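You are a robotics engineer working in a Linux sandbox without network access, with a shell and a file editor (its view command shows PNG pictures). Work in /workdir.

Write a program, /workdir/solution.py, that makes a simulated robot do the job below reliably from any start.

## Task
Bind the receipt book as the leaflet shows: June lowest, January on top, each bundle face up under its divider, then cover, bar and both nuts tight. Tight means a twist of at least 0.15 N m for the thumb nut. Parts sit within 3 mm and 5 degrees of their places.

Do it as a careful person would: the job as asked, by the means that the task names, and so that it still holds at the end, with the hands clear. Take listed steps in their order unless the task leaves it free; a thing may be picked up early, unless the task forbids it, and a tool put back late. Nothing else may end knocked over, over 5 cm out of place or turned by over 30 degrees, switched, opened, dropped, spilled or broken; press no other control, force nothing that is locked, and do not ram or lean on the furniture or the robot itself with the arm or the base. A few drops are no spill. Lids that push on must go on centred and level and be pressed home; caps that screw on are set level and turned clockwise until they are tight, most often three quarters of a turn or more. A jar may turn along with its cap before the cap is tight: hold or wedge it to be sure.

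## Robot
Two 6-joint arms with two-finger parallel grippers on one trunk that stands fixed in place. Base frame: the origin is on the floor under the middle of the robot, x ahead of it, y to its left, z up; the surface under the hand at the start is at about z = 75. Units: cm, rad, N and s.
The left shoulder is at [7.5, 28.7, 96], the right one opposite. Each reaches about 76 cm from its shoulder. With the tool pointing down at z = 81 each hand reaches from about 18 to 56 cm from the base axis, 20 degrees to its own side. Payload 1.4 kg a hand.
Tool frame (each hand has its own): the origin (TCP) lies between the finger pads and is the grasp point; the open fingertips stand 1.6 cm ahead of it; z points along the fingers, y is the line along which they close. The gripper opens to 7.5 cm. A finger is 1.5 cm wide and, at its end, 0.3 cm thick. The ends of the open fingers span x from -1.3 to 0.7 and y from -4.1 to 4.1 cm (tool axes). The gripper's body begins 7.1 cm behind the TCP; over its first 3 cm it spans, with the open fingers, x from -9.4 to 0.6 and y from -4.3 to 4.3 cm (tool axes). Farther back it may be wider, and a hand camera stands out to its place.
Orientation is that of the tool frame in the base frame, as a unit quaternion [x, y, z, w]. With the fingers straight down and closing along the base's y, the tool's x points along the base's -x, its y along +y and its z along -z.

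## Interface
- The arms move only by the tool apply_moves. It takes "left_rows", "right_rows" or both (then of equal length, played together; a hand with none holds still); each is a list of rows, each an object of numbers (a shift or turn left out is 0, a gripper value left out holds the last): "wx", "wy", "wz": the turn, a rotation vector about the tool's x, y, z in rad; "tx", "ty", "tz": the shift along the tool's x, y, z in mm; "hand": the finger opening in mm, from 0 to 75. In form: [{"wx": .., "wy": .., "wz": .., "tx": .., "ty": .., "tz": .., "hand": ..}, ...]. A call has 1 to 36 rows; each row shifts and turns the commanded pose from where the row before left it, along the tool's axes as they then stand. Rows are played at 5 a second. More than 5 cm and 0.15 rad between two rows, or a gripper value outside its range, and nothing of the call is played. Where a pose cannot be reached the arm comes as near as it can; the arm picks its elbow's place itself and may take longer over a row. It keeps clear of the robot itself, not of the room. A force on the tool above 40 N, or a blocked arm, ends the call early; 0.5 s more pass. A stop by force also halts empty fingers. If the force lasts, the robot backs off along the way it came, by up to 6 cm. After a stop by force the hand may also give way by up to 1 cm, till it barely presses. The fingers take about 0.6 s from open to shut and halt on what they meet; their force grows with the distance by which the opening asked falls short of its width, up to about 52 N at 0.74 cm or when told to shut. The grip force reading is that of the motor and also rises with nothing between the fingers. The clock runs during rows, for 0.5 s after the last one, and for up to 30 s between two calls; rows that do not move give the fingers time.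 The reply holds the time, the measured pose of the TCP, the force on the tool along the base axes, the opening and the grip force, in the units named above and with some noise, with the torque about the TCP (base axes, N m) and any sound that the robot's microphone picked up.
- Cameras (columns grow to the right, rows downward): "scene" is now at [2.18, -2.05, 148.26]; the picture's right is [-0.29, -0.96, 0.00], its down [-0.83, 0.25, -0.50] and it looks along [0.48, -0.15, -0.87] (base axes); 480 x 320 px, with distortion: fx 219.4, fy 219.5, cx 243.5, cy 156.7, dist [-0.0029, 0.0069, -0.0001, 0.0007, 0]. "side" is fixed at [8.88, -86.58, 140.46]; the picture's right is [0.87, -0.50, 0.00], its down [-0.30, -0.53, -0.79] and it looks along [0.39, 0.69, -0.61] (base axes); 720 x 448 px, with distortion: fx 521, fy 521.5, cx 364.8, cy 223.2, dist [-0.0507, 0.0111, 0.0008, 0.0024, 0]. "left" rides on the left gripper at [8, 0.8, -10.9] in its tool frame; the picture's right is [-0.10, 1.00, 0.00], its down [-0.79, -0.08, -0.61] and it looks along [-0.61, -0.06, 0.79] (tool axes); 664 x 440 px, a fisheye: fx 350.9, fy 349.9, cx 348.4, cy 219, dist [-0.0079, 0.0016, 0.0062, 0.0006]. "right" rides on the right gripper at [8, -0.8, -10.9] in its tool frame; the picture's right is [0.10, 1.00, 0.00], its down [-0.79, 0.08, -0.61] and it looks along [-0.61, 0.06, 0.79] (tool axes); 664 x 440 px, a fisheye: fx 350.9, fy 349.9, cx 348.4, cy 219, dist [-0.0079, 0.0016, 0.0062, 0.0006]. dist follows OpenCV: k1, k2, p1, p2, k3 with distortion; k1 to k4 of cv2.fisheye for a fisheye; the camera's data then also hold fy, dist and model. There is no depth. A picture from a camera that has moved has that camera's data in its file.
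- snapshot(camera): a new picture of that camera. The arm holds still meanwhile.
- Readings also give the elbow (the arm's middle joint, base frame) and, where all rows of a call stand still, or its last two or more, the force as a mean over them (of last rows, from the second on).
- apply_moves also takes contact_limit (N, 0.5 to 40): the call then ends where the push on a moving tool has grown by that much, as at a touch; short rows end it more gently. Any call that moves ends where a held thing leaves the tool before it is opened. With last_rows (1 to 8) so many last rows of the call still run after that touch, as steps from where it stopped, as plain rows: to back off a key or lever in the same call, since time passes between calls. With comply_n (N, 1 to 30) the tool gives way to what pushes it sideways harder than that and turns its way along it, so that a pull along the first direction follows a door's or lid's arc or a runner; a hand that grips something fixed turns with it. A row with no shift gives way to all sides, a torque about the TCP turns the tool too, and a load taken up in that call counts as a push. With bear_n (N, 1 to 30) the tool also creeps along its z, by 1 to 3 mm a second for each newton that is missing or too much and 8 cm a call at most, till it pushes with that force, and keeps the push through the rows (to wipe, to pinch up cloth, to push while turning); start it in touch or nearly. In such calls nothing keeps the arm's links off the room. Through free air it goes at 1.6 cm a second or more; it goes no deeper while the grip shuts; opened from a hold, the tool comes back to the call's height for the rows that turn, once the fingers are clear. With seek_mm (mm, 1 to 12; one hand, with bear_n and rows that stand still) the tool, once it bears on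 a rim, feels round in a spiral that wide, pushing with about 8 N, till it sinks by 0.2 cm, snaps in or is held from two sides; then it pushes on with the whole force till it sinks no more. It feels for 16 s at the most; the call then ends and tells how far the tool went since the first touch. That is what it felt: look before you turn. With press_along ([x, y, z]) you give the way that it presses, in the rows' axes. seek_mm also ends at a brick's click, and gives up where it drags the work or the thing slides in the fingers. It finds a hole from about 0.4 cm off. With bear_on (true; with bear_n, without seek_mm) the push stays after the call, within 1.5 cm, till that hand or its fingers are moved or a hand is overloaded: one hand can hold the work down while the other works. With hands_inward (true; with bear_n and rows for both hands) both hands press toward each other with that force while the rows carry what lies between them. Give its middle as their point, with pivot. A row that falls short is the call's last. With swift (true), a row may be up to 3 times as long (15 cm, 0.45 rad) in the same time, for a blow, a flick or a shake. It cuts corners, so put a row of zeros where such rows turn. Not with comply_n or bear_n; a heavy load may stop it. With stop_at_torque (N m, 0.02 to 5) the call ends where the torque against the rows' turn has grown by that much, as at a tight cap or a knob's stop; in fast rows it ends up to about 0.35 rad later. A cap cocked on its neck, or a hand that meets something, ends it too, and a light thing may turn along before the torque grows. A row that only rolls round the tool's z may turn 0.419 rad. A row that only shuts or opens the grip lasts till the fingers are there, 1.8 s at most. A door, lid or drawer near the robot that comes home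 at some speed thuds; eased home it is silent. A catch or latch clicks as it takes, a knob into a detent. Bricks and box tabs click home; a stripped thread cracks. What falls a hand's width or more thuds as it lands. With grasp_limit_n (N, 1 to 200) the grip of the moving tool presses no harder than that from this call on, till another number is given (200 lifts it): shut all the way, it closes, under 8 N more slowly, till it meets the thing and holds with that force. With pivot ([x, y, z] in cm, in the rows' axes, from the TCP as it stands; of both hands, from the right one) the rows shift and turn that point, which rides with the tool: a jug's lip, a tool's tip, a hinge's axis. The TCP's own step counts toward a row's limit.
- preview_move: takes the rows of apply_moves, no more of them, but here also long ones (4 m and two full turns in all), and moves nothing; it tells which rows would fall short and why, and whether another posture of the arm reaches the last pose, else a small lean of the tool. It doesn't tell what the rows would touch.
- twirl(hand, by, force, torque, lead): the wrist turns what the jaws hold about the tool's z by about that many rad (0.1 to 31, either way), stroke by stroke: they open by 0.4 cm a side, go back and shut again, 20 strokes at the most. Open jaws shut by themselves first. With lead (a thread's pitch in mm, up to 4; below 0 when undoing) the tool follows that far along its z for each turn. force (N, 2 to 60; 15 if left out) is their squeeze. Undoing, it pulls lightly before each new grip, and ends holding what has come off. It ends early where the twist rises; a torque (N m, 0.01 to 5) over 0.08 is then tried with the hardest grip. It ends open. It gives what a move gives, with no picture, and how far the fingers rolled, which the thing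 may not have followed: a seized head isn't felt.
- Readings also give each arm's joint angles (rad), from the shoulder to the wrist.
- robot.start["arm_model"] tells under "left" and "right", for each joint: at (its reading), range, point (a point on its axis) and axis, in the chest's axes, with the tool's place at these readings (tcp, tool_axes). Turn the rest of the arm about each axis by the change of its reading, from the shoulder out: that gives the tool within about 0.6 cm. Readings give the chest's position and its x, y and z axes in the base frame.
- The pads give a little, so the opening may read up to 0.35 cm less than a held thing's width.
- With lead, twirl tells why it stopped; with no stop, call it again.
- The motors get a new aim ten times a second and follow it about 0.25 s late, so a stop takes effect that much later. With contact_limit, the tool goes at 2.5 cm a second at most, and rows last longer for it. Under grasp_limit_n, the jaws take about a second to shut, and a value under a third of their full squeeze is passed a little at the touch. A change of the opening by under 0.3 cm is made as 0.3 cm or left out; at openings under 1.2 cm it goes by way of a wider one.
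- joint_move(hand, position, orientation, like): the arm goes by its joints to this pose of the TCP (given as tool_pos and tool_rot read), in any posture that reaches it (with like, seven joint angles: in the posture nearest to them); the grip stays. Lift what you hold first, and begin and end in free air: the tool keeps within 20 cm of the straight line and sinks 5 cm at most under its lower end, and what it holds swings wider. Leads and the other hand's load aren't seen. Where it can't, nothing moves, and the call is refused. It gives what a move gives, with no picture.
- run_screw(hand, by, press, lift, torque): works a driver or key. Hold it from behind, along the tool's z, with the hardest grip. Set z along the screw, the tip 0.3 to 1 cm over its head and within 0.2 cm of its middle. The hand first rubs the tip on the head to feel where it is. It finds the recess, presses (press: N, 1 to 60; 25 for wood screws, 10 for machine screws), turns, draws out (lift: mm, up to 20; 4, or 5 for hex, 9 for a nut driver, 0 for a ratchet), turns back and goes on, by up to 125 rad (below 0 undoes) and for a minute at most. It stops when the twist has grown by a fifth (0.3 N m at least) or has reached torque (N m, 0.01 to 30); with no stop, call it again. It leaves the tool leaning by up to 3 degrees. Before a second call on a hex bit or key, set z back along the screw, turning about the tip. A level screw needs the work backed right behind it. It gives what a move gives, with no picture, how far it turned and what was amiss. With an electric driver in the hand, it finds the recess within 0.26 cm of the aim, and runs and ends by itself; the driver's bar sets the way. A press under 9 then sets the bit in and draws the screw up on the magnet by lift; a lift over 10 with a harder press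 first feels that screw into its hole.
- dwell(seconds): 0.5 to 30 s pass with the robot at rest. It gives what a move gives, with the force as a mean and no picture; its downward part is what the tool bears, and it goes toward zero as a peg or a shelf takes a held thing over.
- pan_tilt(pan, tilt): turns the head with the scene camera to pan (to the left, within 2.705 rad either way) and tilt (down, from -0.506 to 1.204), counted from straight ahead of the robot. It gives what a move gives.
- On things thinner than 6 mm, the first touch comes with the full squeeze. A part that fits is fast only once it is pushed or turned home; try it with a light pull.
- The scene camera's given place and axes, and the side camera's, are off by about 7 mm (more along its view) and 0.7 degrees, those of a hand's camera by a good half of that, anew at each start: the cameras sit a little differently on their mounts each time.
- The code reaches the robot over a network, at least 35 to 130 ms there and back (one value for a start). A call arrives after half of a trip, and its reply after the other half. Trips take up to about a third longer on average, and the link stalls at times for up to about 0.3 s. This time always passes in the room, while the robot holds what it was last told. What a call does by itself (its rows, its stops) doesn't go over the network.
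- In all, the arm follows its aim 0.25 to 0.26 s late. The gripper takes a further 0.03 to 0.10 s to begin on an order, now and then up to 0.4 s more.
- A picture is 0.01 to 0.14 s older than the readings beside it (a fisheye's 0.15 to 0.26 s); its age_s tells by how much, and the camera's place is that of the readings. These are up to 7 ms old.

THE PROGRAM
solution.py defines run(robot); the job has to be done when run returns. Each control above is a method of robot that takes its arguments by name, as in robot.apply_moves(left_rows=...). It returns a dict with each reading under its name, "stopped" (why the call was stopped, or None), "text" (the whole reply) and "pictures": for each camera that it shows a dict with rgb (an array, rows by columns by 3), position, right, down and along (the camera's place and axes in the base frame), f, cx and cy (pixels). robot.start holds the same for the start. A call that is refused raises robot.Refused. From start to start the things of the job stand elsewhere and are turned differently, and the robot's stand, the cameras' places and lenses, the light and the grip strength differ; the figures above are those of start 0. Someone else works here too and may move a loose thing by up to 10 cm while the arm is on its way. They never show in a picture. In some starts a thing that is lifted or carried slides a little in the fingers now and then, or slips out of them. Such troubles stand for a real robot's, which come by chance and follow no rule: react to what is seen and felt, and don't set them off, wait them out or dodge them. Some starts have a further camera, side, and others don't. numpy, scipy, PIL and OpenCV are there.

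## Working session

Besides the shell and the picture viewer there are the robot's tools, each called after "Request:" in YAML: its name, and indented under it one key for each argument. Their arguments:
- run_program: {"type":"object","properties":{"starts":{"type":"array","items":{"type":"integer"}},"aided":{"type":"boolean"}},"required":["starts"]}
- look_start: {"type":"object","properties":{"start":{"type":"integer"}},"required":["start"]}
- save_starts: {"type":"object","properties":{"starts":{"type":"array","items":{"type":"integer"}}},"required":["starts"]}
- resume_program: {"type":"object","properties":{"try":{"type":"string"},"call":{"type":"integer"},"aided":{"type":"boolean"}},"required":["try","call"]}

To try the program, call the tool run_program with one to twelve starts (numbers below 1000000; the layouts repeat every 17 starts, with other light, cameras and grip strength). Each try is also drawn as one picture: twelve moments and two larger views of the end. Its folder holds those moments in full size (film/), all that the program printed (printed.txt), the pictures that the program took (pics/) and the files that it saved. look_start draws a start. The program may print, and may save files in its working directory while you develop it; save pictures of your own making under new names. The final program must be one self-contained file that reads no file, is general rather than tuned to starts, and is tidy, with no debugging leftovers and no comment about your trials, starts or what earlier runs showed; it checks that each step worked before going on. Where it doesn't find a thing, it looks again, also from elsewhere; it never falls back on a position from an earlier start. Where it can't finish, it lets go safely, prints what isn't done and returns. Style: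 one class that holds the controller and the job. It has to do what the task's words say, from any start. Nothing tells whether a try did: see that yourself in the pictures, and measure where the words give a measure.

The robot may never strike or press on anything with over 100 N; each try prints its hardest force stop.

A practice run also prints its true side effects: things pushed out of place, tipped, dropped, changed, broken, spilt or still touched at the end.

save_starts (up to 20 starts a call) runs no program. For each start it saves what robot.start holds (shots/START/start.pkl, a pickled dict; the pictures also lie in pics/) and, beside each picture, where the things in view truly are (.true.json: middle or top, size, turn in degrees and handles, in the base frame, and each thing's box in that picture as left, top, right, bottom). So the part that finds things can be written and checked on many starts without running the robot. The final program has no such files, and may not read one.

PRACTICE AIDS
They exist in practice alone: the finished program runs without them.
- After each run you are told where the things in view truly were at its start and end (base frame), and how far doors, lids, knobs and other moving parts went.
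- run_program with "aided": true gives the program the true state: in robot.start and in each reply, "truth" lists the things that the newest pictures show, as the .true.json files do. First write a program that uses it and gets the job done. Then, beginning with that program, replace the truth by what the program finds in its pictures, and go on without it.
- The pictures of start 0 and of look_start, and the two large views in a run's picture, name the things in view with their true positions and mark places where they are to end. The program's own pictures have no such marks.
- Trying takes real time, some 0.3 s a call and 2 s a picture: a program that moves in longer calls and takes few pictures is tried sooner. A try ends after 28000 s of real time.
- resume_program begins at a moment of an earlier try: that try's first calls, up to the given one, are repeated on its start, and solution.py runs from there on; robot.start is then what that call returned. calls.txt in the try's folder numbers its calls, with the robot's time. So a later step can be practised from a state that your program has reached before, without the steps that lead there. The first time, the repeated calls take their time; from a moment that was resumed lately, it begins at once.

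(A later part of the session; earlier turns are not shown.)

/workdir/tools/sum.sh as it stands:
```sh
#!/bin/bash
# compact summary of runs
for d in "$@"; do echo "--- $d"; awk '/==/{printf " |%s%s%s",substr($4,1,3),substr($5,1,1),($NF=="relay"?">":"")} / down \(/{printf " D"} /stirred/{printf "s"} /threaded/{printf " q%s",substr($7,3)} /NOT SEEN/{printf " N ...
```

```bash
cd /workdir/runs && ../tools/sum.sh 015_*; sed -n '/== far nut/,$p' 015_start19/log.txt | grep -v 'shut\|   open' | sed 's/apply_moves.*/STOP/' | cut -c1-190 | head -120
```

```text
--- 015_start11
 |Junb D q71 <[85 SLIP> se |Jund D q68 |Mayb Dss Dss D q58 |Mayd D q73 |Aprb Dss Dss D q75 |Aprd D q80 |Marb> |Marb D q71 |Mard <[397 SLIP> se |Mard D q45 <[433 March divider is not on both posts> |Mard Dss q40 <[479 March divider is not on both posts> |Mard Ds q40 <[528 March divider is not on both posts> |Mard Ds q45 <[573 March divider is not on both posts> |Mard Dss Dss D q40 <[649 March divider is not on both posts> |Mard D q45 <[697 March divider is not on both posts> END877]
--- 015_start17
 |Junb D q75 |Jund D q62 |Mayb> |Mayb Dss Dss D q75 |Mayd D q75 |Aprb> |Aprb D q67 |Aprd D q72 |Marb> |Marb D q80 |Mard D q78 |Febb D q62 |Febd D q80 |Janb> |Janb D q83 |Jand D q72 |covr D q82 se |barr D q60 se |farn> |farn Ds |turftttttttt <[794 fingers missed the far nut> |turfttttttt <[856 fingers missed the far nut> |turf IF NS NS NS END1424]
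--- 015_start19
 |Junb D q65 |Jund D q75 |Mayb D q70 |Mayd D q80 |Aprb> |Aprb D q79 |Aprd D q70 |Marb D q75 |Mard D q72 |Febb D q75 |Febd D q75 |Janb D q62 |Jand D q72 se |covr D q82 se |barr D q70 se |farn D |turftttttttttttttttttt!t!t se |nean Dss Dss Dss Dss Dss Dss Dss <[913 near nut did not go onto the posts> |nean Dss D |turnttttttttttttttttttt!t!t |turf!t END1742] |turftttt
--- 015_start25
 |Junb D q67 |Jund Ds q70 |Mayb D q75 |Mayd D q80 |Aprb D q67 |Aprd D q77 |Marb D q65 |Mard D q78 |Febb D q70 |Febd D q78 |Janb D q82 |Jand Dss D q71 se |covr D q83 se |barr |barr <[613 fingers missed the bar> se |barr <[633 fingers missed the bar> se |barr |barr <[656 fingers missed the bar> se |barr <[676 fingers missed the bar> se |barr> |barr D q75 se |farn <[768 SLIP> se |farn D |turftttt!tttttttttt!tttttt!t!t se |nean <[988 SLIP> se |nean Dss Dss Dss Dss Dss D |turntttttttttttttttttt!tt!t!t |turf!t END1942] |turftttt
--- 015_start3
 |Junb <[71 SLIP> se |Junb> |Junb IF se |Junb D q75 |Jund D q80 |Mayb> |Mayb D q79 |Mayd D q81 |Aprb> <[306 SLIP> se |Aprb D q68 |Aprd D q80 |Marb> |Marb D q82 |Mard D q90 |Febb D q71 |Febd D q75 |Janb> IF se |Janb D q71 |Jand D q75 se |covr D q79 se |barr D q75 se |farn> <[764 SLIP> se |farn> |farn Ds |turftttttttttttttttttt!t!t se |nean D |turnttttttttttttttttttttttt <[1195 near nut does not get tight> |turnttttttttttttttttttttttt <[1371 near nut does not get tight> |turnttttttttttttttttttttttt <[1547 near nut does not get tight> |turnttttttttttttttttttttttt <[1723 near nut does not get tight> |turn IF NS END= TypeError: cannot unpack non-iterable types.SimpleNamespace object
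--- 015_start30
 |Junb D q71 |Jund D q72 |Mayb D q75 |Mayd D q81 |Aprb D q82 |Aprd D q81 |Marb D q79 |Mard D q86 |Febb Dss Dss D q71 |Febd D q78 |Janb D q81 |Jand D q78 se |covr D q79 se |barr D q75 se |farn D |turfttttttt <[731 SLIP> |turfttttttttttt!t!t se |nean NS NS NS END1406]
[598 743] == far nut left lean 16 
[601 748]    book left top q 0.83 w 0.50 posts q 0.75 w 0.69 top-in-book -0.8,0.4,70.8mm 0.2,0.2,-0.0deg | 417.9,-63.7,757.2mm 0.0,0.0,0.8deg
[604 752]    inspect True 0.7,1.1,2.4mm 0.0,0.0,-0.0deg
[616 770]    held 5.6,-0.0,1.6mm -0.0,-0.0,-0.0deg gap 2.46 q 0.90 w 0.88
[616 770]    tip q 0.62 -1.1,-0.2,-0.0mm -0.0,-0.0,0.0deg
[622 775]    hover (0.00 0.00) -0.4,-0.3,4.3mm 0.1,0.0,-33.3deg F [-0.1 -0.8 -0.1] true -2.5,0.0,6.0mm 0.0,0.0,-35.0deg
[623 778]    down (0.00 0.00) 0.9,-0.3,-9.6mm -0.3,-0.3,-33.0deg F [ 2.7 -2.2  1.3] 
[624 779] == turn far nut right lean 12 1.05 -1.05
[628 787]    inspect True 1.7,2.5,0.0mm 0.0,0.0,-0.0deg
[634 799]    pressed -0.0,1.6,0.1mm -0.4,-0.8,60.0deg [-0.7 -0.6 12.2] [-0.12  0.39  0.04] 2.3 
[636 805]    turned 0.1,-2.2,-0.4mm -0.7,-2.0,-58.9deg [-0.4  0.1 10.2] [-0.42  0.27  0.02] 2.3 [([40.9, -5.2, 83.0], -90.0, 0), ([45.0, -5.2, 84.2], 116.0, 0)]
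[642 815]    pressed -0.4,1.1,-1.5mm -0.2,-0.6,59.9deg [ 0.6  0.1 12.7] [-0.02  0.28  0.  ] 2.37 
[643 821]    turned 0.4,-1.3,-1.8mm -0.3,-1.3,-58.7deg [-1.1  0.   7.7] [-0.44  0.1   0.02] 2.37 
[649 832]    pressed -0.6,0.7,-2.1mm -0.1,-0.2,59.9deg [ 1.4  0.9 10.1] [0.   0.29 0.04] 2.38 
[650 838]    turned -0.2,-1.1,-2.8mm -0.2,-1.4,-58.9deg [-0.5  0.4  8.2] [-0.39  0.21  0.03] 2.38 
[656 848]    pressed -0.8,0.3,-1.8mm -0.4,-0.6,60.0deg [1.8 0.6 9. ] [-0.06  0.48  0.04] 2.3 
[658 854]    turned -0.1,-0.6,-2.8mm -0.3,-1.3,-58.8deg [-1.2  0.   7.4] [-0.52  0.16  0.04] 2.3 [([41.1, -5.2, 83.0], -90.0, 0), ([45.1, -5.2, 84.2], 117.0, 0)]
[664 865]    pressed -0.5,0.3,-0.4mm -0.3,-0.6,59.8deg [ 0.   0.1 10.9] [-0.06  0.41  0.01] 2.37 
[665 871]    turned 0.1,-0.9,-1.2mm -0.4,-1.4,-59.0deg [-3.7 -1.5  8.8] [-0.41 -0.03  0.04] 2.37 
[671 882]    pressed 0.2,0.3,-0.8mm -0.5,-0.3,59.6deg [ 1.5  0.9 10.1] [-0.04  0.38  0.07] 2.38 
[672 888]    turned 0.7,-1.2,-1.8mm 0.1,-1.2,-59.2deg [-2.1 -0.2  7.6] [-0.27  0.02  0.01] 2.38 
[678 899]    pressed -0.1,0.4,-1.5mm -0.4,-0.5,60.2deg [ 0.7 -1.3 10.8] [-0.01  0.37  0.04] 2.31 
[680 905]    turned 0.5,-0.6,-2.1mm -0.3,-1.2,-59.1deg [-0.8  0.   7.5] [-0.41  0.22  0.03] 2.3 [([41.1, -5.2, 83.0], -90.0, 0), ([45.1, -5.1, 84.1], 118.0, 0)]
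[686 915]    pressed 0.1,0.6,-0.8mm -0.4,-0.5,60.0deg [ 0.8 -0.2 11.7] [-0.08  0.31  0.01] 2.37 
[687 921]    turned 0.8,-1.3,-1.1mm -0.5,-1.4,-59.2deg [-1.2 -0.8  8.9] [-0.39  0.12  0.04] 2.37 
[693 932]    pressed -0.0,0.8,-2.4mm -0.4,-0.4,60.0deg [1.1 0.5 9.9] [0.03 0.28 0.04] 2.38 
[694 938]    turned 0.8,-0.8,-2.6mm -0.2,-1.2,-59.4deg [ 0.  -0.6  8.8] [-0.15 -0.06 -0.01] 2.38 
[700 948]    pressed 0.3,0.5,-1.1mm -0.4,-0.6,60.1deg [ 0.2  1.7 10. ] [0.01 0.33 0.02] 2.31 
[702 954]    turned 0.8,-1.0,-1.7mm -0.3,-1.5,-59.1deg [-1.4 -1.   7.1] [-0.44  0.18  0.02] 2.31 [([41.1, -5.2, 83.0], -90.0, 0), ([45.1, -5.1, 84.0], 118.0, 0)]
[708 965]    pressed 0.2,0.7,-0.9mm -0.7,-0.6,60.3deg [0.7 0.2 9.5] [-0.15  0.46  0.  ] 2.37 
[709 971]    turned 0.7,-0.2,-1.7mm -0.4,-1.3,-59.0deg [-1.9 -1.5  8.4] [-0.18  0.    0.02] 2.37 
[715 981]    pressed 0.3,0.0,-0.3mm -0.6,-0.8,60.0deg [ 1.8  0.3 10.5] [-0.04  0.52 -0.01] 2.39 
[716 987]    turned 0.7,0.0,-1.5mm -0.2,-1.3,-58.7deg [-2.2  0.1  8.3] [-0.31  0.01  0.  ] 2.38 
[722 998]    pressed 0.3,-0.2,-0.9mm -0.5,-0.6,60.0deg [ 1.3 -0.6 11.5] [0.01 0.3  0.06] 2.31 
[724 1004]    turned 0.8,-0.0,-1.5mm -0.1,-1.3,-58.9deg [-0.1  0.   9.8] [-0.41  0.24  0.03] 2.31 [([41.1, -5.0, 82.9], -90.0, 0), ([45.1, -5.1, 83.9], 118.0, 0)]
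[730 1015]    pressed 0.9,0.8,-1.5mm -0.4,-0.7,60.0deg [ 1.8  1.4 11.8] [-0.09  0.48  0.05] 2.37 
[731 1022]    turned 1.4,-1.4,-2.1mm -0.2,-1.5,-59.0deg [-1.7 -0.7  7.4] [-0.4   0.1   0.04] 2.35 
[737 1032]    pressed -0.2,-0.2,-0.9mm -0.5,-0.4,60.4deg [ 1.2  1.2 10.9] [-0.03  0.42  0.01] 2.39 
[738 1038]    turned 0.7,-0.1,-1.8mm -0.2,-1.1,-58.7deg [-2.5 -2.1  7.6] [-0.21 -0.06  0.05] 2.39 
[744 1049]    pressed 1.1,0.8,-0.7mm -0.3,-0.9,60.2deg [ 1.4 -0.6 11. ] [0.11 0.28 0.09] 2.34 
[746 1055]    turned 1.8,-1.3,-1.3mm -0.2,-1.4,-58.8deg [-0.5 -0.9  8.1] [-0.4   0.25  0.09] 2.32 [([41.2, -4.9, 82.9], -90.0, 1), ([45.1, -5.1, 83.8], 120.0, 0)]
[752 1065]    pressed 0.2,0.3,-1.7mm -0.5,-0.8,59.9deg [ 0.9  1.5 10.7] [-0.12  0.47 -0.03] 2.37 
[753 1073]    turned 1.3,0.3,-2.4mm -0.2,-1.3,-58.7deg [-1.3 -0.5  7.5] [-0.22 -0.03  0.05] 2.31 
[759 1083]    pressed 0.7,0.9,-1.3mm -0.5,-1.1,60.1deg [-0.2 -1.6 11.4] [-0.07  0.35  0.03] 2.38 
[760 1089]    turned 1.4,-0.5,-1.8mm -0.1,-1.4,-58.6deg [-2.7 -0.3  7.6] [-0.41  0.07  0.1 ] 2.37 
[766 1100]    pressed 0.9,1.2,-1.1mm -0.3,-0.9,60.1deg [ 0.6  0.7 11.1] [-0.01  0.42  0.03] 2.38 
[767 1102]   ! STOP
[768 1102]    turned 1.6,1.4,-0.8mm -0.3,-1.4,44.7deg [ 0.5 -0.2  0.6] [ 0.06  0.18 -0.03] 2.39 [([41.2, -4.9, 82.8], -90.0, 1), ([45.1, -5.0, 83.8], -124.0, 0)]
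[774 1110]    pressed -0.9,0.1,-2.1mm -0.2,-0.8,17.1deg [-3.1 -2.  15.8] [ 0.11 -0.03  0.04] 2.34 
[775 1112]   ! STOP
[776 1112]    turned -1.0,0.6,-1.3mm -0.2,-1.3,16.1deg [ 0.3  0.4 -0.4] [0.09 0.12 0.06] 2.34 [([41.2, -4.8, 82.8], -91.0, 1), ([45.2, -5.0, 83.8], -126.0, 0)]
[784 1122]    searched near nut 500.7,351.3,769.8mm -0.0,-0.4,0.0deg
[784 1122] == near nut left lean 12 
[787 1126]    inspect True -4.4,-0.3,4.2mm 0.0,0.0,-0.0deg
[799 1145]    held 0.1,0.3,5.7mm -0.0,0.0,-0.0deg gap 2.35 q 0.71 w 0.50
[799 1145]    tip q 0.62 0.2,-0.5,0.0mm 0.0,0.0,0.0deg
[805 1150]    hover (0.00 0.00) -0.1,0.5,2.8mm -0.1,-0.1,-0.8deg F [-0.1  0.3 -0.3] true 80.2,-0.2,-13.0mm 0.0,0.0,-35.0deg
[806 1152]    down (0.00 0.00) 0.7,0.9,1.7mm -0.4,-0.4,-0.7deg F [-0.8  0.   7.1] 
[808 1153]    held 1.9,0.1,4.0mm -0.0,0.0,-0.0deg gap 2.35 q 0.81 w 0.75
[809 1156]    stirred (0.00 0.00) 1.7,-0.3,0.8mm -0.5,-0.5,-0.9deg F [0.1 0.7 3. ] 
[810 1159]    stirred (0.00 0.00) 2.0,-0.4,0.7mm -0.5,-0.2,-0.8deg F [1.2 0.  3.3] 
[813 1162]    held 1.9,0.1,4.0mm -0.0,-0.0,-0.0deg gap 2.35 q 0.73 w 0.50
[823 1171]    hover (0.09 0.00) 1.4,0.1,4.2mm -0.1,0.0,-0.9deg F [ 0.4 -0.5 -0.3] true 80.2,-0.2,-13.0mm 0.0,0.0,-35.0deg
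[824 1173]    down (0.09 0.00) 0.7,0.2,0.5mm -0.3,-0.2,-0.9deg F [-0.5  0.6  5. ] 
[826 1174]    held 2.4,0.1,3.5mm -0.0,-0.0,0.0deg gap 2.35 q 0.67 w 0.42
[827 1176]    stirred (0.09 0.00) 1.0,0.2,-0.1mm -0.4,-0.4,-0.9deg F [-1.1  1.1  3.4] 
[828 1180]    stirred (0.09 0.00) 1.1,-0.1,0.4mm -0.3,-0.3,-1.0deg F [-0.7  0.1  1.1] 
[831 1182]    held 2.5,0.2,3.5mm 0.0,-0.0,0.0deg gap 2.35 q 0.67 w 0.50
[837 1187]    hover (-0.09 0.00) -0.5,0.3,4.9mm -0.1,-0.1,-0.6deg F [-0.3 -0.4 -0.3] true 79.2,-0.2,-13.0mm 0.0,0.0,-35.0deg
[838 1190]    down (-0.09 0.00) -0.8,-0.7,-0.2mm -0.4,-0.5,-0.8deg F [0.5 0.1 5.4] 
[840 1191]    held 2.2,0.2,3.7mm -0.0,-0.0,-0.0deg gap 2.35 q 0.74 w 0.50
[841 1193]    stirred (-0.09 0.00) -0.6,-0.3,0.3mm -0.4,-0.3,-0.8deg F [-1.5  1.4  2. ] 
[842 1197]    stirred (-0.09 0.00) -0.4,-0.6,0.7mm -0.4,-0.2,-0.9deg F [ 0.6 -0.6  3.4] 
[845 1199]    held 2.3,0.0,3.7mm -0.0,-0.1,-0.0deg gap 2.35 q 0.68 w 0.62
[851 1204]    hover (0.00 0.09) 0.3,1.3,4.0mm 0.1,0.0,-0.9deg F [0.6 0.  0. ] true 79.2,-0.2,-13.0mm 0.0,0.0,-35.0deg
[852 1206]    down (0.00 0.09) 0.1,0.8,0.1mm -0.1,-0.3,-0.6deg F [ 0.1 -0.9  4.8] 
[854 1207]    held 2.2,0.2,3.7mm -0.0,-0.1,0.0deg gap 2.35 q 0.74 w 0.50
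[855 1210]    stirred (0.00 0.09) -0.1,0.7,-0.0mm -0.3,-0.5,-0.9deg F [-0.1  0.5  3.5] 
[856 1213]    stirred (0.00 0.09) 0.1,0.6,-0.0mm -0.4,-0.4,-1.0deg F [0.7 0.6 4.4] 
[859 1216]    held 2.4,0.1,3.7mm -0.0,-0.1,-0.0deg gap 2.35 q 0.72 w 0.62
[873 1229]    hover (0.00 -0.09) -0.9,-0.4,2.7mm 0.0,0.0,-0.7deg F [ 0.2 -0.9 -0.1] true 79.2,-0.2,-13.0mm 0.0,0.0,-35.0deg
[874 1231]    down (0.00 -0.09) -0.1,-1.6,0.3mm -0.2,-0.2,-0.7deg F [ 0.5 -0.2  3.8] 
[876 1232]    held 2.6,0.1,3.4mm -0.0,-0.1,0.0deg gap 2.35 q 0.70 w 0.50
[877 1234]    stirred (0.00 -0.09) 0.3,-1.6,0.0mm -0.2,-0.3,-0.8deg F [-0.3  2.   0.9] 
[878 1238]    stirred (0.00 -0.09) 0.6,-1.6,0.2mm -0.3,-0.2,-0.7deg F [ 1.  -0.1  3. ] 
[881 1240]    held 2.7,0.1,3.4mm 0.0,-0.1,0.0deg gap 2.35 q 0.74 w 0.50
[887 1246]    hover (0.18 0.00) 1.6,0.3,3.7mm 0.0,-0.0,-0.5deg F [-0.7 -0.2 -0.7] true 79.2,-0.2,-13.0mm 0.0,0.0,-35.0deg
[888 1248]    down (0.18 0.00) 2.3,-0.4,-0.5mm -0.1,-0.3,-0.9deg F [ 0.6 -1.2  5.3] 
[890 1249]    held 2.1,0.1,3.9mm 0.0,-0.1,0.0deg gap 2.35 q 0.73 w 0.42
[891 1251]    stirred (0.18 0.00) 1.9,-0.0,-0.0mm -0.3,-0.3,-0.9deg F [-0.3  1.   2.9] 
[892 1255]    stirred (0.18 0.00) 1.8,-0.3,0.3mm -0.2,-0.2,-1.1deg F [0.6 1.  3.7] 
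[895 1257]    held 2.1,0.4,3.9mm 0.0,-0.1,0.0deg gap 2.35 q 0.71 w 0.42
[905 1266]    hover (-0.18 0.00) -1.6,0.0,5.3mm -0.1,0.0,-0.7deg F [-0.4  0.7  0.6] true 79.2,-0.2,-13.0mm 0.0,0.0,-35.0deg
[906 1268]    down (-0.18 0.00) -2.3,-0.3,-0.3mm -0.1,0.0,-0.8deg F [-0.7  0.5  5.6] 
[908 1269]    held 1.8,0.4,4.1mm 0.0,-0.1,0.0deg gap 2.35 q 0.78 w 0.42
[909 1272]    stirred (-0.18 0.00) -2.5,0.0,0.1mm -0.3,-0.3,-0.9deg F [0.1 0.8 3.3] 
[910 1275]    stirred (-0.18 0.00) -2.1,-0.1,0.2mm -0.2,-0.2,-0.9deg F [ 0.  -0.7  4.3] 
[913 1278]    held 2.0,0.4,4.1mm 0.0,-0.1,0.0deg gap 2.35 q 0.79 w 0.58
[913 1278] TROUBLE the near nut did not go onto the posts
[918 1285]    held 1.9,0.3,4.1mm 0.0,-0.1,0.0deg gap 2.35 q 0.81 w 0.50
[928 1297] == near nut left lean 12 
[931 1301]    book left top q 0.69 w 0.00 posts q 0.81 w 0.81 top-in-book 0.3,0.9,69.5mm 0.4,0.2,-0.1deg | 418.0,-61.1,757.5mm 0.0,0.0,0.3deg
[934 1306]    inspect True 1.1,0.2,0.0mm 0.0,0.0,-0.0deg
[946 1324]    held 0.0,0.0,-0.8mm 0.0,-0.0,-0.0deg gap 2.37 q 0.65 w 0.50
[946 1324]    tip q 0.75 -0.1,0.3,-0.0mm -0.0,-0.0,-0.0deg
[952 1330]    hover (0.00 0.00) -0.6,0.4,2.6mm 0.2,0.2,-0.4deg F [-1.   0.6 -0.1] true 79.2,-0.2,-13.0mm 0.0,0.0,-35.0deg
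[953 1332]    down (0.00 0.00) 0.6,0.0,-1.4mm -0.2,-0.1,-0.3deg F [ 1.3 -1.7  4.3] 
[955 1333]    held -1.5,0.2,0.5mm 0.0,0.0,0.0deg gap 2.37 q 0.77 w 0.62
[956 1336]    stirred (0.00 0.00) -1.8,-0.3,-0.5mm -0.3,-0.0,-0.5deg F [-2.3  2.1  1.8] 
[957 1340]    stirred (0.00 0.00) -1.2,-0.1,-0.3mm -0.2,-0.0,-0.4deg F [-0.1  1.3  3.8] 
[960 1342]    held -1.4,0.1,0.5mm 0.0,0.0,0.0deg gap 2.37 q 0.82 w 0.67
[970 1351]    hover (0.09 0.00) 1.4,-0.1,4.0mm -0.1,-0.2,-0.3deg F [-0.4  0.1 -1.2] true 79.2,0.8,-13.0mm 0.0,0.0,-35.0deg
[971 1353]    down (0.09 0.00) 0.5,0.5,-8.8mm 0.2,-0.1,-0.1deg F [-0.6  1.5  1.4] 
[972 1354] == turn near nut right lean 12 1.05 -1.05
[976 1362]    inspect True 1.4,0.9,0.0mm 0.0,0.0,-0.0deg
[982 1372]    pressed 0.3,0.3,-0.3mm -0.5,-0.2,59.9deg [ 0.2 -1.  13.2] [0.02 0.22 0.02] 2.35 
[983 1378]    turned 1.1,0.3,-1.2mm 0.2,-0.9,-59.3deg [-1.8 -1.1 11.6] [-0.35  0.13  0.04] 2.34 
[989 1389]    pressed 1.0,0.6,-1.2mm -0.5,-0.6,60.0deg [ 0.  -0.3 14.1] [-0.01  0.19  0.05] 2.32 
[991 1395]    turned 1.2,0.4,-1.4mm -0.4,-1.3,-59.1deg [-1.7 -1.1 10.4] [-0.44 -0.1   0.03] 2.31 [([41.3, -4.8, 82.8], -91.0, 1), ([45.2, -5.0, 83.8], -126.0, 0)]
[997 1406]    pressed 0.5,1.0,-1.5mm -0.3,-0.3,60.1deg [-0.1 -1.2 12.8] [-0.1   0.26  0.  ] 2.38 
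```

```bash
cd /workdir/runs && for d in 014_* 015_*; do echo $d $(stat -c %y $d/pics/000_left.png $d/log.txt $d/film.png $d/solution.py $(ls $d/state/* | sed -n '1p;16p') | cut -c12-19); done; head -5 015_start19/calls.txt | cut -c1-200; sed -n '/== turn near nut/,$p' 015_start19/log.txt | grep -v 'shut\|   open' | sed 's/apply_moves.*/STOP/' | cut -c1-190 | tail -52; grep -h -i 'sound\|crack\|thud' 015*/log.txt | cut -c1-200 | head
```

```text
014_start1 00:00:00 15:01:42 00:00:00 13:40:48 13:42:39 14:01:10
014_start2 00:00:00 14:16:13 00:00:00 13:40:47 13:42:45 13:59:30
014_start24 00:00:00 14:27:06 00:00:00 13:40:47 13:42:41 13:57:47
014_start8 00:00:00 14:04:55 00:00:00 13:40:47 13:42:29
015_start11 00:00:00 15:58:49 00:00:00 15:34:36 15:37:01
015_start17 00:00:00 16:21:33 00:00:00 15:35:00 15:37:12 15:53:33
015_start19 00:00:00 17:07:58 00:00:00 15:34:36 15:37:03 15:51:31
015_start25 00:00:00 17:22:54 00:00:00 15:34:59 15:37:14 15:56:17
015_start3 00:00:00 18:45:20 00:00:00 15:34:36 15:36:57 15:54:57
015_start30 00:00:00 16:30:21 00:00:00 15:34:35 15:36:54 15:52:44
1 2.8 s apply_moves
2 3.8 s apply_moves
3 4.6 s apply_moves
4 4.7 s snapshot
5 10.4 s apply_moves
[1093 1638]    turned -1.3,-0.6,-0.9mm -0.1,-0.3,-58.8deg [-2.  -1.6 12.3] [-0.24 -0.03  0.05] 2.37 
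[1099 1648]    pressed -1.8,0.6,-1.2mm 0.2,-0.3,60.0deg [-2.8 -1.4 10.5] [0.   0.16 0.05] 2.37 
[1101 1655]    turned -1.0,-0.2,-1.4mm -0.2,-0.6,-58.7deg [-1.5 -1.4 11.9] [-0.28  0.01  0.03] 2.37 [([41.0, -4.8, 82.8], -89.0, 0), ([45.0, -4.9, 83.8], -124.0, 0)]
[1107 1665]    pressed -0.9,1.2,0.1mm 0.1,-0.3,60.1deg [-0.2 -1.4 14.8] [-0.03  0.16  0.03] 2.3 
[1108 1672]    turned 0.1,0.1,-0.5mm -0.0,-0.6,-58.6deg [-2.7 -2.1 10.2] [-0.07 -0.16  0.06] 2.3 
[1114 1683]    pressed -0.5,-0.1,-0.6mm -0.1,-0.3,59.6deg [-1.  -0.4 14.5] [-0.06  0.16  0.05] 2.37 
[1115 1690]    turned 0.5,0.4,-1.0mm -0.1,-0.9,-58.8deg [-1.9 -2.  10.4] [-0.14 -0.02  0.06] 2.34 
[1121 1701]    pressed -0.2,1.3,-0.6mm -0.1,-0.4,60.0deg [-0.1 -0.9 14.4] [-0.06  0.23  0.06] 2.38 
[1122 1705]   ! STOP
[1123 1705]    turned 0.3,1.3,-0.4mm -0.3,-0.7,21.0deg [0.3 0.1 0.6] [ 0.02 -0.05 -0.01] 2.38 [([41.2, -4.8, 82.8], -90.0, 0), ([45.1, -4.8, 83.8], -125.0, 0)]
[1129 1712]    pressed -0.4,1.3,-0.9mm -0.2,-1.1,17.0deg [-3.  -2.9 22.4] [0.04 0.11 0.01] 2.37 
[1130 1717]   ! STOP
[1131 1717]    turned 1.9,1.6,-1.0mm -0.3,-1.6,4.0deg [0.7 0.1 0. ] [0.14 0.   0.05] 2.3 [([41.2, -4.8, 82.8], -90.0, 0), ([45.2, -4.8, 83.8], -125.0, 0)]
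[1134 1721] == turn far nut right lean 12 1.05 -1.05
[1138 1725]    inspect True 3.2,2.4,0.0mm 0.0,0.0,-0.0deg
[1144 1734]    pressed -0.9,0.3,-2.2mm -0.3,-1.0,17.3deg [-2.9 -2.7 17.5] [0.05 0.02 0.1 ] 2.32 
[1145 1735]   ! STOP
[1146 1735]    turned -1.0,1.6,-1.6mm -0.3,-1.3,17.5deg [0.4 0.4 0. ] [0.1  0.11 0.03] 2.32 [([41.2, -4.7, 82.8], -90.0, 0), ([45.2, -4.8, 83.8], -125.0, 0)]
[1150 1742] END
[1150 1742] == turn far nut right lean 12 1.05 -1.05
[1154 1748]    inspect True 3.5,2.5,0.0mm 0.0,0.0,-0.0deg
[1159 1756] TEST 4.5 0.45
[1159 1756]    pressed -0.4,1.1,-2.4mm -0.4,-1.1,17.5deg [-2.3 -1.6 16.6] [0.05 0.04 0.13] 2.32 
[1160 1757]    step 0.8,1.6,-2.4mm -0.5,-1.4,15.6deg [-4.7 -2.7 15.2] [ 0.06 -0.05  0.46] 2.32 
[1161 1757]    turned 0.8,1.6,-2.4mm -0.5,-1.4,15.6deg [-4.7 -2.7 15.2] [ 0.06 -0.05  0.46] 2.32 [([41.2, -4.5, 82.8], -92.0, 0), ([45.2, -4.7, 83.8], -127.0, 0)]
[1166 1764] TEST 4.5 0.7
[1166 1764]    pressed 0.8,1.6,-0.3mm -0.3,-1.6,17.6deg [-2.6 -2.1 17.9] [0.02 0.05 0.15] 2.3 
[1167 1766]    step 1.2,1.3,-0.4mm -0.4,-2.1,16.4deg [-2.3 -2.7 15.5] [ 0.   -0.04  0.54] 2.3 
[1168 1768]    step 2.4,3.0,-0.5mm -0.1,-2.1,11.5deg [-4.1 -2.3 15. ] [-0.03 -0.14  0.42] 2.31 
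[1169 1769]    step 3.8,3.7,-0.4mm 0.0,-2.6,7.6deg [-3.1 -2.  15.9] [-0.13 -0.12  0.49] 2.31 
[1170 1771]    step 5.9,5.0,-0.9mm 0.1,-2.7,3.1deg [-2.8 -2.3 14. ] [-0.14 -0.15  0.46] 2.32 
[1171 1773]    step 7.3,5.7,-1.2mm 0.3,-3.1,-1.6deg [-4.6 -2.3 13. ] [-0.18 -0.21  0.55] 2.32 
[1172 1774]    step 8.5,5.8,-0.9mm 0.3,-3.2,-6.1deg [-2.4 -1.  15.1] [-0.19 -0.14  0.56] 2.37 
[1173 1774]    turned 8.5,5.8,-0.9mm 0.3,-3.2,-6.1deg [-2.4 -1.  15.1] [-0.19 -0.14  0.56] 2.37 [([41.9, -2.5, 82.8], -109.0, 0), ([45.6, -3.9, 83.8], -145.0, 0)]
[1178 1782] TEST 2.5 0.7
[1178 1782]    pressed -1.0,1.4,-1.2mm 0.3,-0.5,17.2deg [-0.4  0.3 10.5] [ 0.19  0.09 -0.03] 2.37 
[1179 1783]    step -1.1,1.6,-1.0mm 0.4,-0.7,14.1deg [-1.2 -0.9 10.4] [0.13 0.04 0.17] 2.37 
[1180 1785]    step -2.3,2.8,-1.1mm 0.4,-0.7,9.3deg [-0.9 -0.8  9.2] [0.1  0.03 0.16] 2.31 
[1181 1786]    step -2.4,3.1,-1.2mm 0.4,-0.7,5.6deg [-1.1  0.   8.2] [ 0.02 -0.03  0.31] 2.3 
[1182 1788]    step -1.7,2.8,-1.6mm 0.2,-0.6,1.6deg [-1.5 -1.   8.1] [-0.06 -0.11  0.33] 2.3 
[1183 1790]    step -1.0,2.9,-1.7mm 0.1,-0.7,-2.2deg [-1.5 -0.4  9.8] [-0.01 -0.16  0.46] 2.3 
[1184 1791]    step -1.0,3.3,-2.1mm -0.2,-0.5,-6.1deg [-3.7 -3.   7.5] [ 0.03 -0.19  0.56] 2.32 
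[1185 1791]    turned -1.0,3.3,-2.1mm -0.2,-0.5,-6.1deg [-3.7 -3.   7.5] [ 0.03 -0.19  0.56] 2.32 [([41.9, -2.7, 82.8], -111.0, 0), ([45.6, -4.2, 83.8], -146.0, 0)]
[1190 1798] TEST 0 0.7
[1190 1798]    pressed 1.2,0.5,-0.1mm -0.2,-0.3,17.5deg [1.2 0.8 1. ] [-0.07 -0.19  0.08] 2.39 
[1191 1799]    step 1.1,0.5,-0.2mm 0.0,-0.3,14.9deg [2.3 1.1 1. ] [-0.04 -0.08  0.32] 2.39 
[1192 1801]    step -0.4,1.3,-0.2mm 0.3,0.1,8.6deg [-0.8 -0.2  0.2] [ 0.   -0.11  0.07] 2.32 
[1193 1802]    step -0.9,1.5,-0.4mm 0.3,0.3,5.1deg [-0.8 -0.7 -0.2] [-0.02 -0.01  0.25] 2.3 
[1194 1804]    step -1.5,1.8,-0.4mm 0.2,0.3,1.3deg [-2.4 -1.4  0.6] [-0.13 -0.09  0.38] 2.3 
[1195 1806]    step -1.5,1.9,-0.1mm 0.1,0.4,-2.1deg [-0.1 -0.4  0.7] [-0.03  0.01  0.37] 2.3 
[1196 1807]    step -4.3,0.6,-0.2mm -0.2,1.2,-6.8deg [-2.8 -3.   0.3] [ 0.12 -0.09  0.43] 2.31 
[1197 1807]    turned -4.3,0.6,-0.2mm -0.2,1.2,-6.8deg [-2.8 -3.   0.3] [ 0.12 -0.09  0.43] 2.31 [([41.8, -3.0, 82.8], -114.0, 0), ([45.4, -4.6, 83.8], -149.0, 0)]
```

```bash
cd /workdir/runs; sed -n '/== turn far nut/,$p' 015_start17/log.txt | grep -v 'shut' | sed 's/apply_moves.*hand)/STOP/' | cut -c1-170 | sed -n '1,28p;48,62p'; echo;  sed -n '/== turn far nut/,$p' 015_start30/log.txt | grep  'turned.*(\|TROUBLE\|inspect\|SEEN\|==' | cut -c1-170
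```

```text
[726 923] == turn far nut right lean 28 0.8999999999999999 -0.8999999999999999
[730 928]    inspect True -0.1,0.8,0.0mm 0.0,0.0,0.0deg
[734 936]    open 0.5,-0.2,0.3mm -0.2,-0.1,51.6deg [ 1.8 -0.4  0.2] [-0.01  0.   -0.03] 4.46 
[736 938]    pressed 0.3,0.1,-0.8mm 0.5,-1.2,51.3deg [ 1.1 -1.3  8.5] [-0.06  0.14  0.07] 2.38 
[738 944]    turned 1.3,-1.0,-1.0mm -0.3,-1.6,-50.4deg [-3.3 -0.6  6.5] [-0.33  0.1   0.03] 2.38 [([51.3, -10.0, 83.0], -91.0, 0), ([55.2, -10.0, 84.2], 103.0, 0)]
[742 951]    open 0.1,-0.6,-0.1mm -0.0,-0.0,51.8deg [-1.5  0.2 -0.1] [0.   0.02 0.05] 4.28 
[744 954]    pressed 0.3,0.1,-1.4mm -0.1,-0.8,51.1deg [-2.5 -2.4  8.7] [ 0.08 -0.08  0.04] 2.32 
[745 959]    turned 1.5,1.1,-1.5mm -0.6,-1.5,-49.9deg [-1.4  0.8  7.3] [-0.47  0.14  0.02] 2.32 
[749 967]    open 0.6,-0.7,-1.4mm 0.0,0.2,51.4deg [-3.6 -1.6 -0.1] [-0.04 -0.02  0.01] 4.32 
[751 969]    pressed 1.3,0.5,-2.1mm 0.2,-1.1,51.3deg [-3.3 -1.3  7. ] [-0.06  0.05  0.01] 2.32 
[752 976]    turned 2.0,2.0,-2.5mm -0.5,-1.5,-49.5deg [-3.4 -0.6  6.7] [-0.28  0.36  0.08] 2.32 
[756 984]    open 0.4,-1.4,0.1mm 0.1,-0.2,51.6deg [-1.1  0.1  0.2] [-0.01  0.    0.02] 4.32 
[758 986]    pressed 0.6,-1.0,-0.9mm -0.2,-1.1,51.4deg [-3.5 -3.7  9.7] [0.13 0.02 0.06] 2.32 
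[760 992]    turned 1.2,3.6,-1.2mm -0.2,-1.3,-49.6deg [-3.   1.2  5.6] [-0.35  0.18  0.04] 2.32 [([51.5, -9.7, 83.0], -92.0, 0), ([55.4, -9.8, 84.2], 158.0, 0)]
[764 999]    open 1.0,-0.0,1.7mm -0.1,-0.2,52.0deg [ 1.2 -0.1 -0.1] [-0.02 -0.01  0.  ] 4.32 
[766 1002]    pressed 1.4,-0.9,0.2mm 0.1,-1.2,51.3deg [-4.2 -1.6  9.1] [ 0.05 -0.18  0.05] 2.38 
[767 1008]    turned 2.0,4.4,-0.3mm -0.2,-1.7,-50.0deg [-4.5 -0.3  6.9] [-0.24  0.18  0.06] 2.36 
[771 1015]    open 0.2,-0.1,0.1mm -0.1,-0.1,51.7deg [-0.3  0.   0.2] [0.02 0.01 0.04] 4.24 
[773 1018]    pressed 1.1,-0.5,-0.6mm -0.2,-1.1,51.3deg [-1.  -2.5  8.3] [0.13 0.1  0.07] 2.34 
[774 1024]    turned 0.9,7.4,-1.6mm 0.4,-1.3,-50.0deg [-3.5  0.7  5.7] [-0.16  0.02  0.  ] 2.26 
[778 1032]    open -0.0,-0.0,-1.2mm 0.2,-0.0,51.6deg [-1.6 -0.3  0.3] [ 0.03 -0.01 -0.05] 4.3 
[780 1034]    pressed 1.1,0.1,-1.7mm -0.1,-1.0,50.8deg [ 0.2 -2.   8.9] [0.12 0.15 0.02] 2.32 
[782 1040]    turned 2.4,7.4,-2.3mm 0.3,-1.3,-49.5deg [-3.3  0.5  5.4] [-0.37  0.21  0.  ] 2.3 [([51.5, -9.4, 83.0], -93.0, 0), ([55.5, -9.5, 84.1], -144.0, 0)]
[786 1048]    open -0.5,0.1,1.4mm -0.3,0.1,51.5deg [-0.7 -0.5 -0.7] [ 0.   -0.01  0.  ] 4.28 
[788 1050]    pressed 1.5,0.8,-0.2mm 0.2,-1.6,51.5deg [-5.4 -1.9  5.8] [ 0.02 -0.21  0.02] 2.28 
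[789 1058]    turned 2.8,8.4,-0.6mm 0.8,-1.4,-49.2deg [-3.6  1.3  6.7] [-0.39  0.11  0.  ] 2.28 
[793 1065]    open 1.0,-0.6,0.6mm -0.2,-0.4,51.6deg [ 0.   0.  -0.9] [ 0.    0.   -0.02] 4.28 
[794 1066] TROUBLE the fingers missed the far nut
[844 1168]    turned 0.5,8.7,-1.0mm 0.7,-0.8,-49.7deg [-1.8  1.9  8.2] [-0.23  0.06 -0.04] 2.2 
[848 1176]    open -0.0,-0.2,-0.7mm -0.0,-0.0,51.8deg [-0.6  0.6 -0.6] [ 0.01 -0.01 -0.02] 4.32 
[850 1178]    pressed 0.4,1.2,-2.4mm 0.0,-1.0,51.2deg [-0.3 -2.4  8.3] [0.03 0.18 0.06] 2.28 
[851 1185]    turned 2.3,8.5,-2.8mm 0.4,-1.0,-49.2deg [-2.4  1.2  5.9] [-0.39  0.3   0.09] 2.28 
[855 1193]    open -0.3,0.4,0.2mm -0.0,0.0,51.6deg [-1.4 -0.7 -0.7] [0.02 0.03 0.01] 4.28 
[856 1194] TROUBLE the fingers missed the far nut
[858 1197] == turn far nut right lean 28 0.8999999999999999 -0.8999999999999999
[864 1204]    inspect False 0.0,-0.0,0.0mm 0.0,0.0,-0.0deg
[867 1206]    book NOT SEEN
[870 1209]    book NOT SEEN
[873 1211]    book NOT SEEN
[1006 1424] END

[669 815] == turn far nut right lean 28 1.05 -1.05
[673 824]    inspect True -1.8,0.5,0.0mm 0.0,0.0,0.0deg
[681 841]    turned 2.7,0.6,-2.0mm -0.8,-1.7,-58.8deg [-0.9  0.6  7.3] [-0.35  0.06  0.  ] 2.3 [([46.1, 0.7, 83.0], -97.0, 0), ([57.3, 35.3, 76.6], 128.0, 0)]
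[703 891]    turned 2.4,6.3,-3.5mm 0.7,-1.3,-58.1deg [-2.3  0.4  5.7] [-0.44 -0.02  0.07] 2.32 [([46.2, 1.3, 83.0], -100.0, 1), ([57.3, 35.3, 76.6], 128.0, 0)]
[725 945]    turned 4.0,5.3,-3.2mm 0.0,-2.3,-58.2deg [-2.8 -0.5  4.7] [-0.39  0.01  0.02] 2.32 [([46.3, 1.8, 83.0], -107.0, 1), ([57.3, 35.3, 76.6], 128.0, 0)]
[731 955] TROUBLE the right hand was stopped: stopped in row 2 (right hand): the held thing left the tool; the commanded pose is now the measured one
[734 958] == turn far nut right lean 28 1.05 -1.05
[737 963]    inspect True 5.9,11.5,0.0mm 0.0,0.0,-0.0deg
[759 1011]    turned 3.3,-0.4,-1.6mm -0.5,-1.7,-59.4deg [ 0.1 -0.2  5.2] [-0.1  -0.14  0.03] 2.32 [([46.4, 2.5, 83.0], -106.0, 0), ([57.3, 35.3, 76.6], 128.0, 0)]
[781 1061]    turned 2.7,-1.3,-2.0mm -0.5,-1.6,-59.1deg [-3.9 -2.6  5.6] [-0.13 -0.13  0.05] 2.32 [([46.3, 2.6, 82.9], -106.0, 0), ([57.3, 35.3, 76.6], 128.0, 0)]
[803 1112]    turned 1.9,-2.5,-4.4mm -0.5,-1.6,-58.8deg [-1.5 -1.2  4.2] [-0.35  0.13  0.07] 2.38 [([46.4, 2.5, 82.9], -108.0, 1), ([57.3, 35.3, 76.6], 128.0, 0)]
[825 1166]    turned 1.4,-0.6,-3.5mm -0.6,-1.2,-29.1deg [0.8 0.2 1.3] [ 0.17  0.07 -0.03] 2.32 [([46.3, 2.7, 82.9], -110.0, 1), ([57.3, 35.3, 76.6], 128.0, 0)]
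[833 1180]    turned 27.1,10.9,0.8mm -1.2,-7.7,9.2deg [-1.1  0.5  1.2] [-0.13 -0.22  0.06] 2.33 [([47.7, 5.0, 83.2], -110.0, 19), ([57.3, 35.3, 76.6], 128.0, 0)]
[846 1196] == near nut left lean 12 
[849 1201]    book NOT SEEN
[852 1203]    book NOT SEEN
[855 1205]    book NOT SEEN
```

```bash
cd /workdir/runs && sed -n '/== near nut/,$p' 015_start3/log.txt | grep -v 'shut\|   open\|pressed' | awk '!/turned/ || /\(\[/' | cut -c1-180 | sed -n '1,26p'; tail -32 015_start3/log.txt | cut -c1-170
```

```text
[989 1423] == near nut left lean 12 
[992 1428]    book left top q 0.70 w 0.25 posts q 0.81 w 0.81 top-in-book -0.5,1.3,68.9mm 1.0,0.2,-0.1deg | 463.5,-59.0,757.6mm 0.0,0.0,-5.5deg
[995 1432]    inspect True 3.0,-1.3,-4.6mm 0.0,0.0,0.0deg
[1007 1449]    held 6.4,0.2,-5.2mm -0.0,0.0,-0.0deg gap 2.32 q 0.81 w 0.62
[1007 1449]    tip q 0.81 0.5,-0.0,0.0mm 0.0,0.0,-0.0deg
[1017 1458]    hover (0.00 0.00) 0.6,0.2,4.6mm -0.1,0.2,5.8deg F [-0.1 -0.8 -0.6] true -1.4,-1.7,7.0mm -0.0,-0.0,-120.0deg
[1018 1460]    down (0.00 0.00) 0.4,0.8,-11.8mm 0.1,-0.2,5.5deg F [ 1.  -0.4 -0.2] 
[1019 1461] == turn near nut right lean 12 1.05 -1.05
[1024 1471]    inspect True -2.5,1.5,0.0mm 0.0,0.0,0.0deg
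[1039 1503]    turned 1.6,0.6,-0.7mm 0.4,-1.0,-59.3deg [-2.4 -2.6  9.4] [-0.1  -0.05  0.03] 2.29 [([46.3, -4.2, 82.8], -96.0, 1), ([42.4, -3.8, 83.9], -96.0, 178)]
[1061 1560]    turned 1.5,1.0,-1.6mm 1.1,-1.2,-59.0deg [-1.1 -1.8  9.7] [-0.07  0.04  0.01] 2.29 [([46.3, -4.1, 82.8], -96.0, 1), ([42.4, -3.8, 83.9], -95.0, 178)]
[1083 1616]    turned 0.9,2.8,-1.2mm 1.4,-0.8,-59.0deg [-1.8 -0.9 10. ] [-0.12  0.02  0.02] 2.29 [([46.3, -4.0, 82.8], -96.0, 1), ([42.4, -3.7, 83.9], -93.0, 177)]
[1105 1669]    turned 0.9,3.0,-3.0mm 1.2,-0.7,-59.2deg [-1.6 -2.4  8.9] [-0.09 -0.02  0.07] 2.35 [([46.2, -4.0, 82.8], -96.0, 1), ([42.3, -3.7, 83.9], -86.0, 178)]
[1127 1723]    turned 0.5,4.5,-1.0mm 1.4,-0.5,-58.6deg [-2.  -0.6  9.7] [-0.12  0.05  0.  ] 2.38 [([46.2, -3.9, 82.8], -97.0, 1), ([42.3, -3.6, 83.9], -78.0, 178)]
[1149 1779]    turned 1.2,5.1,-1.7mm 1.7,-0.6,-59.0deg [-3.7 -1.2  7.3] [-0.09 -0.09  0.09] 2.29 [([46.2, -3.9, 82.8], -97.0, 1), ([42.4, -3.5, 83.9], -61.0, 178)]
[1171 1833]    turned 1.8,5.7,-2.4mm 1.4,-0.6,-58.9deg [-2.1 -0.4  8.8] [-0.12 -0.15 -0.03] 2.29 [([46.2, -3.8, 82.8], -97.0, 1), ([42.3, -3.4, 83.9], -59.0, 178)]
[1193 1891]    turned 1.0,7.5,-1.6mm 2.1,-0.4,-59.0deg [-2.7 -1.6  8.7] [-0.1   0.04  0.01] 2.29 [([46.3, -3.8, 82.8], -97.0, 1), ([42.4, -3.4, 83.9], -55.0, 177)]
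[1195 1893] TROUBLE the near nut does not get tight
[1198 1896] == turn near nut right lean 12 1.05 -1.05
[1201 1901]    inspect True 0.2,6.3,0.0mm 0.0,0.0,-0.0deg
[1223 1955]    turned 0.9,0.6,-2.8mm 0.6,-0.9,-59.2deg [-1.  -0.6  7.6] [-0.08 -0.07  0.03] 2.38 [([46.2, -3.7, 82.8], -97.0, 1), ([42.3, -3.3, 83.9], -47.0, 178)]
[1245 2009]    turned 1.2,0.9,-0.5mm 0.3,-1.4,-58.9deg [-2.  -2.2 10.6] [-0.08  0.08  0.02] 2.38 [([46.2, -3.6, 82.8], -97.0, 1), ([42.3, -3.3, 83.9], -44.0, 178)]
[1267 2062]    turned 1.4,1.9,-1.4mm 0.9,-0.7,-59.0deg [-2.  -1.5  7.6] [-0.06 -0.01 -0.03] 2.35 [([46.2, -3.6, 82.8], -98.0, 1), ([42.3, -3.2, 83.9], -34.0, 179)]
[1289 2116]    turned 1.2,3.6,-1.4mm 1.1,-1.0,-58.8deg [-1.8 -1.3  8.4] [-0.13 -0.01  0.02] 2.29 [([46.1, -3.5, 82.8], -98.0, 1), ([42.3, -3.1, 83.9], -26.0, 179)]
[1311 2172]    turned 1.0,5.6,-2.7mm 1.5,-0.3,-58.9deg [-1.6 -0.4 10.7] [-0.11 -0.13  0.  ] 2.29 [([46.1, -3.4, 82.8], -98.0, 1), ([42.3, -3.0, 83.9], -24.0, 178)]
[1333 2225]    turned 1.2,5.2,-1.9mm 1.6,-0.7,-58.8deg [-2.2 -1.   9.5] [-0.08  0.03  0.02] 2.32 [([46.1, -3.3, 82.8], -98.0, 1), ([42.3, -2.9, 83.9], -17.0, 178)]
    main(W)
    ~~~~^^^
  File "solution.py", line 1346, in main
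    s = Binder(W); s.do_job(); log('END')
                   ~~~~~~~~^^
  File "solution.py", line 1221, in do_job
    self.add(name)
    ~~~~~~~~^^^^^^
  File "solution.py", line 1285, in g
    r = f(s, *a, **k)
  File "solution.py", line 1210, in add
    return thing.kind != "nut" or self.tighten(thing)
                                  ~~~~~~~~~~~~^^^^^^^
  File "solution.py", line 1285, in g
    r = f(s, *a, **k)
  File "solution.py", line 1151, in tighten
    arm, grip, start, end = self.reach_for_nut(nut, -0.2 if snug else 0.25)
                            ~~~~~~~~~~~~~~~~~~^^^^^^^^^^^^^^^^^^^^^^^^^^^^^
  File "solution.py", line 1143, in reach_for_nut
    self.look_at_book(arm, lean_of(grip))
    ~~~~~~~~~~~~~~~~~^^^^^^^^^^^^^^^^^^^^
  File "solution.py", line 1010, in look_at_book
    if self.see_book(arm, self.look(arm)):
       ~~~~~~~~~~~~~^^^^^^^^^^^^^^^^^^^^^
  File "solution.py", line 1286, in g
    if after: after(s, r, *a, **k)
              ~~~~~^^^^^^^^^^^^^^^
  File "solution.py", line 1313, in _book
    f, p = s.dbg; log('   book', arm.side, 'top q %.2f w %.2f posts q %.2f w %.2f' % (f.quality, f.worst, p.quality, p.worst), 'top-in-book', show(inv(p.pose) @ f.pose), 
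    ^^^^
TypeError: cannot unpack non-iterable types.SimpleNamespace object
```

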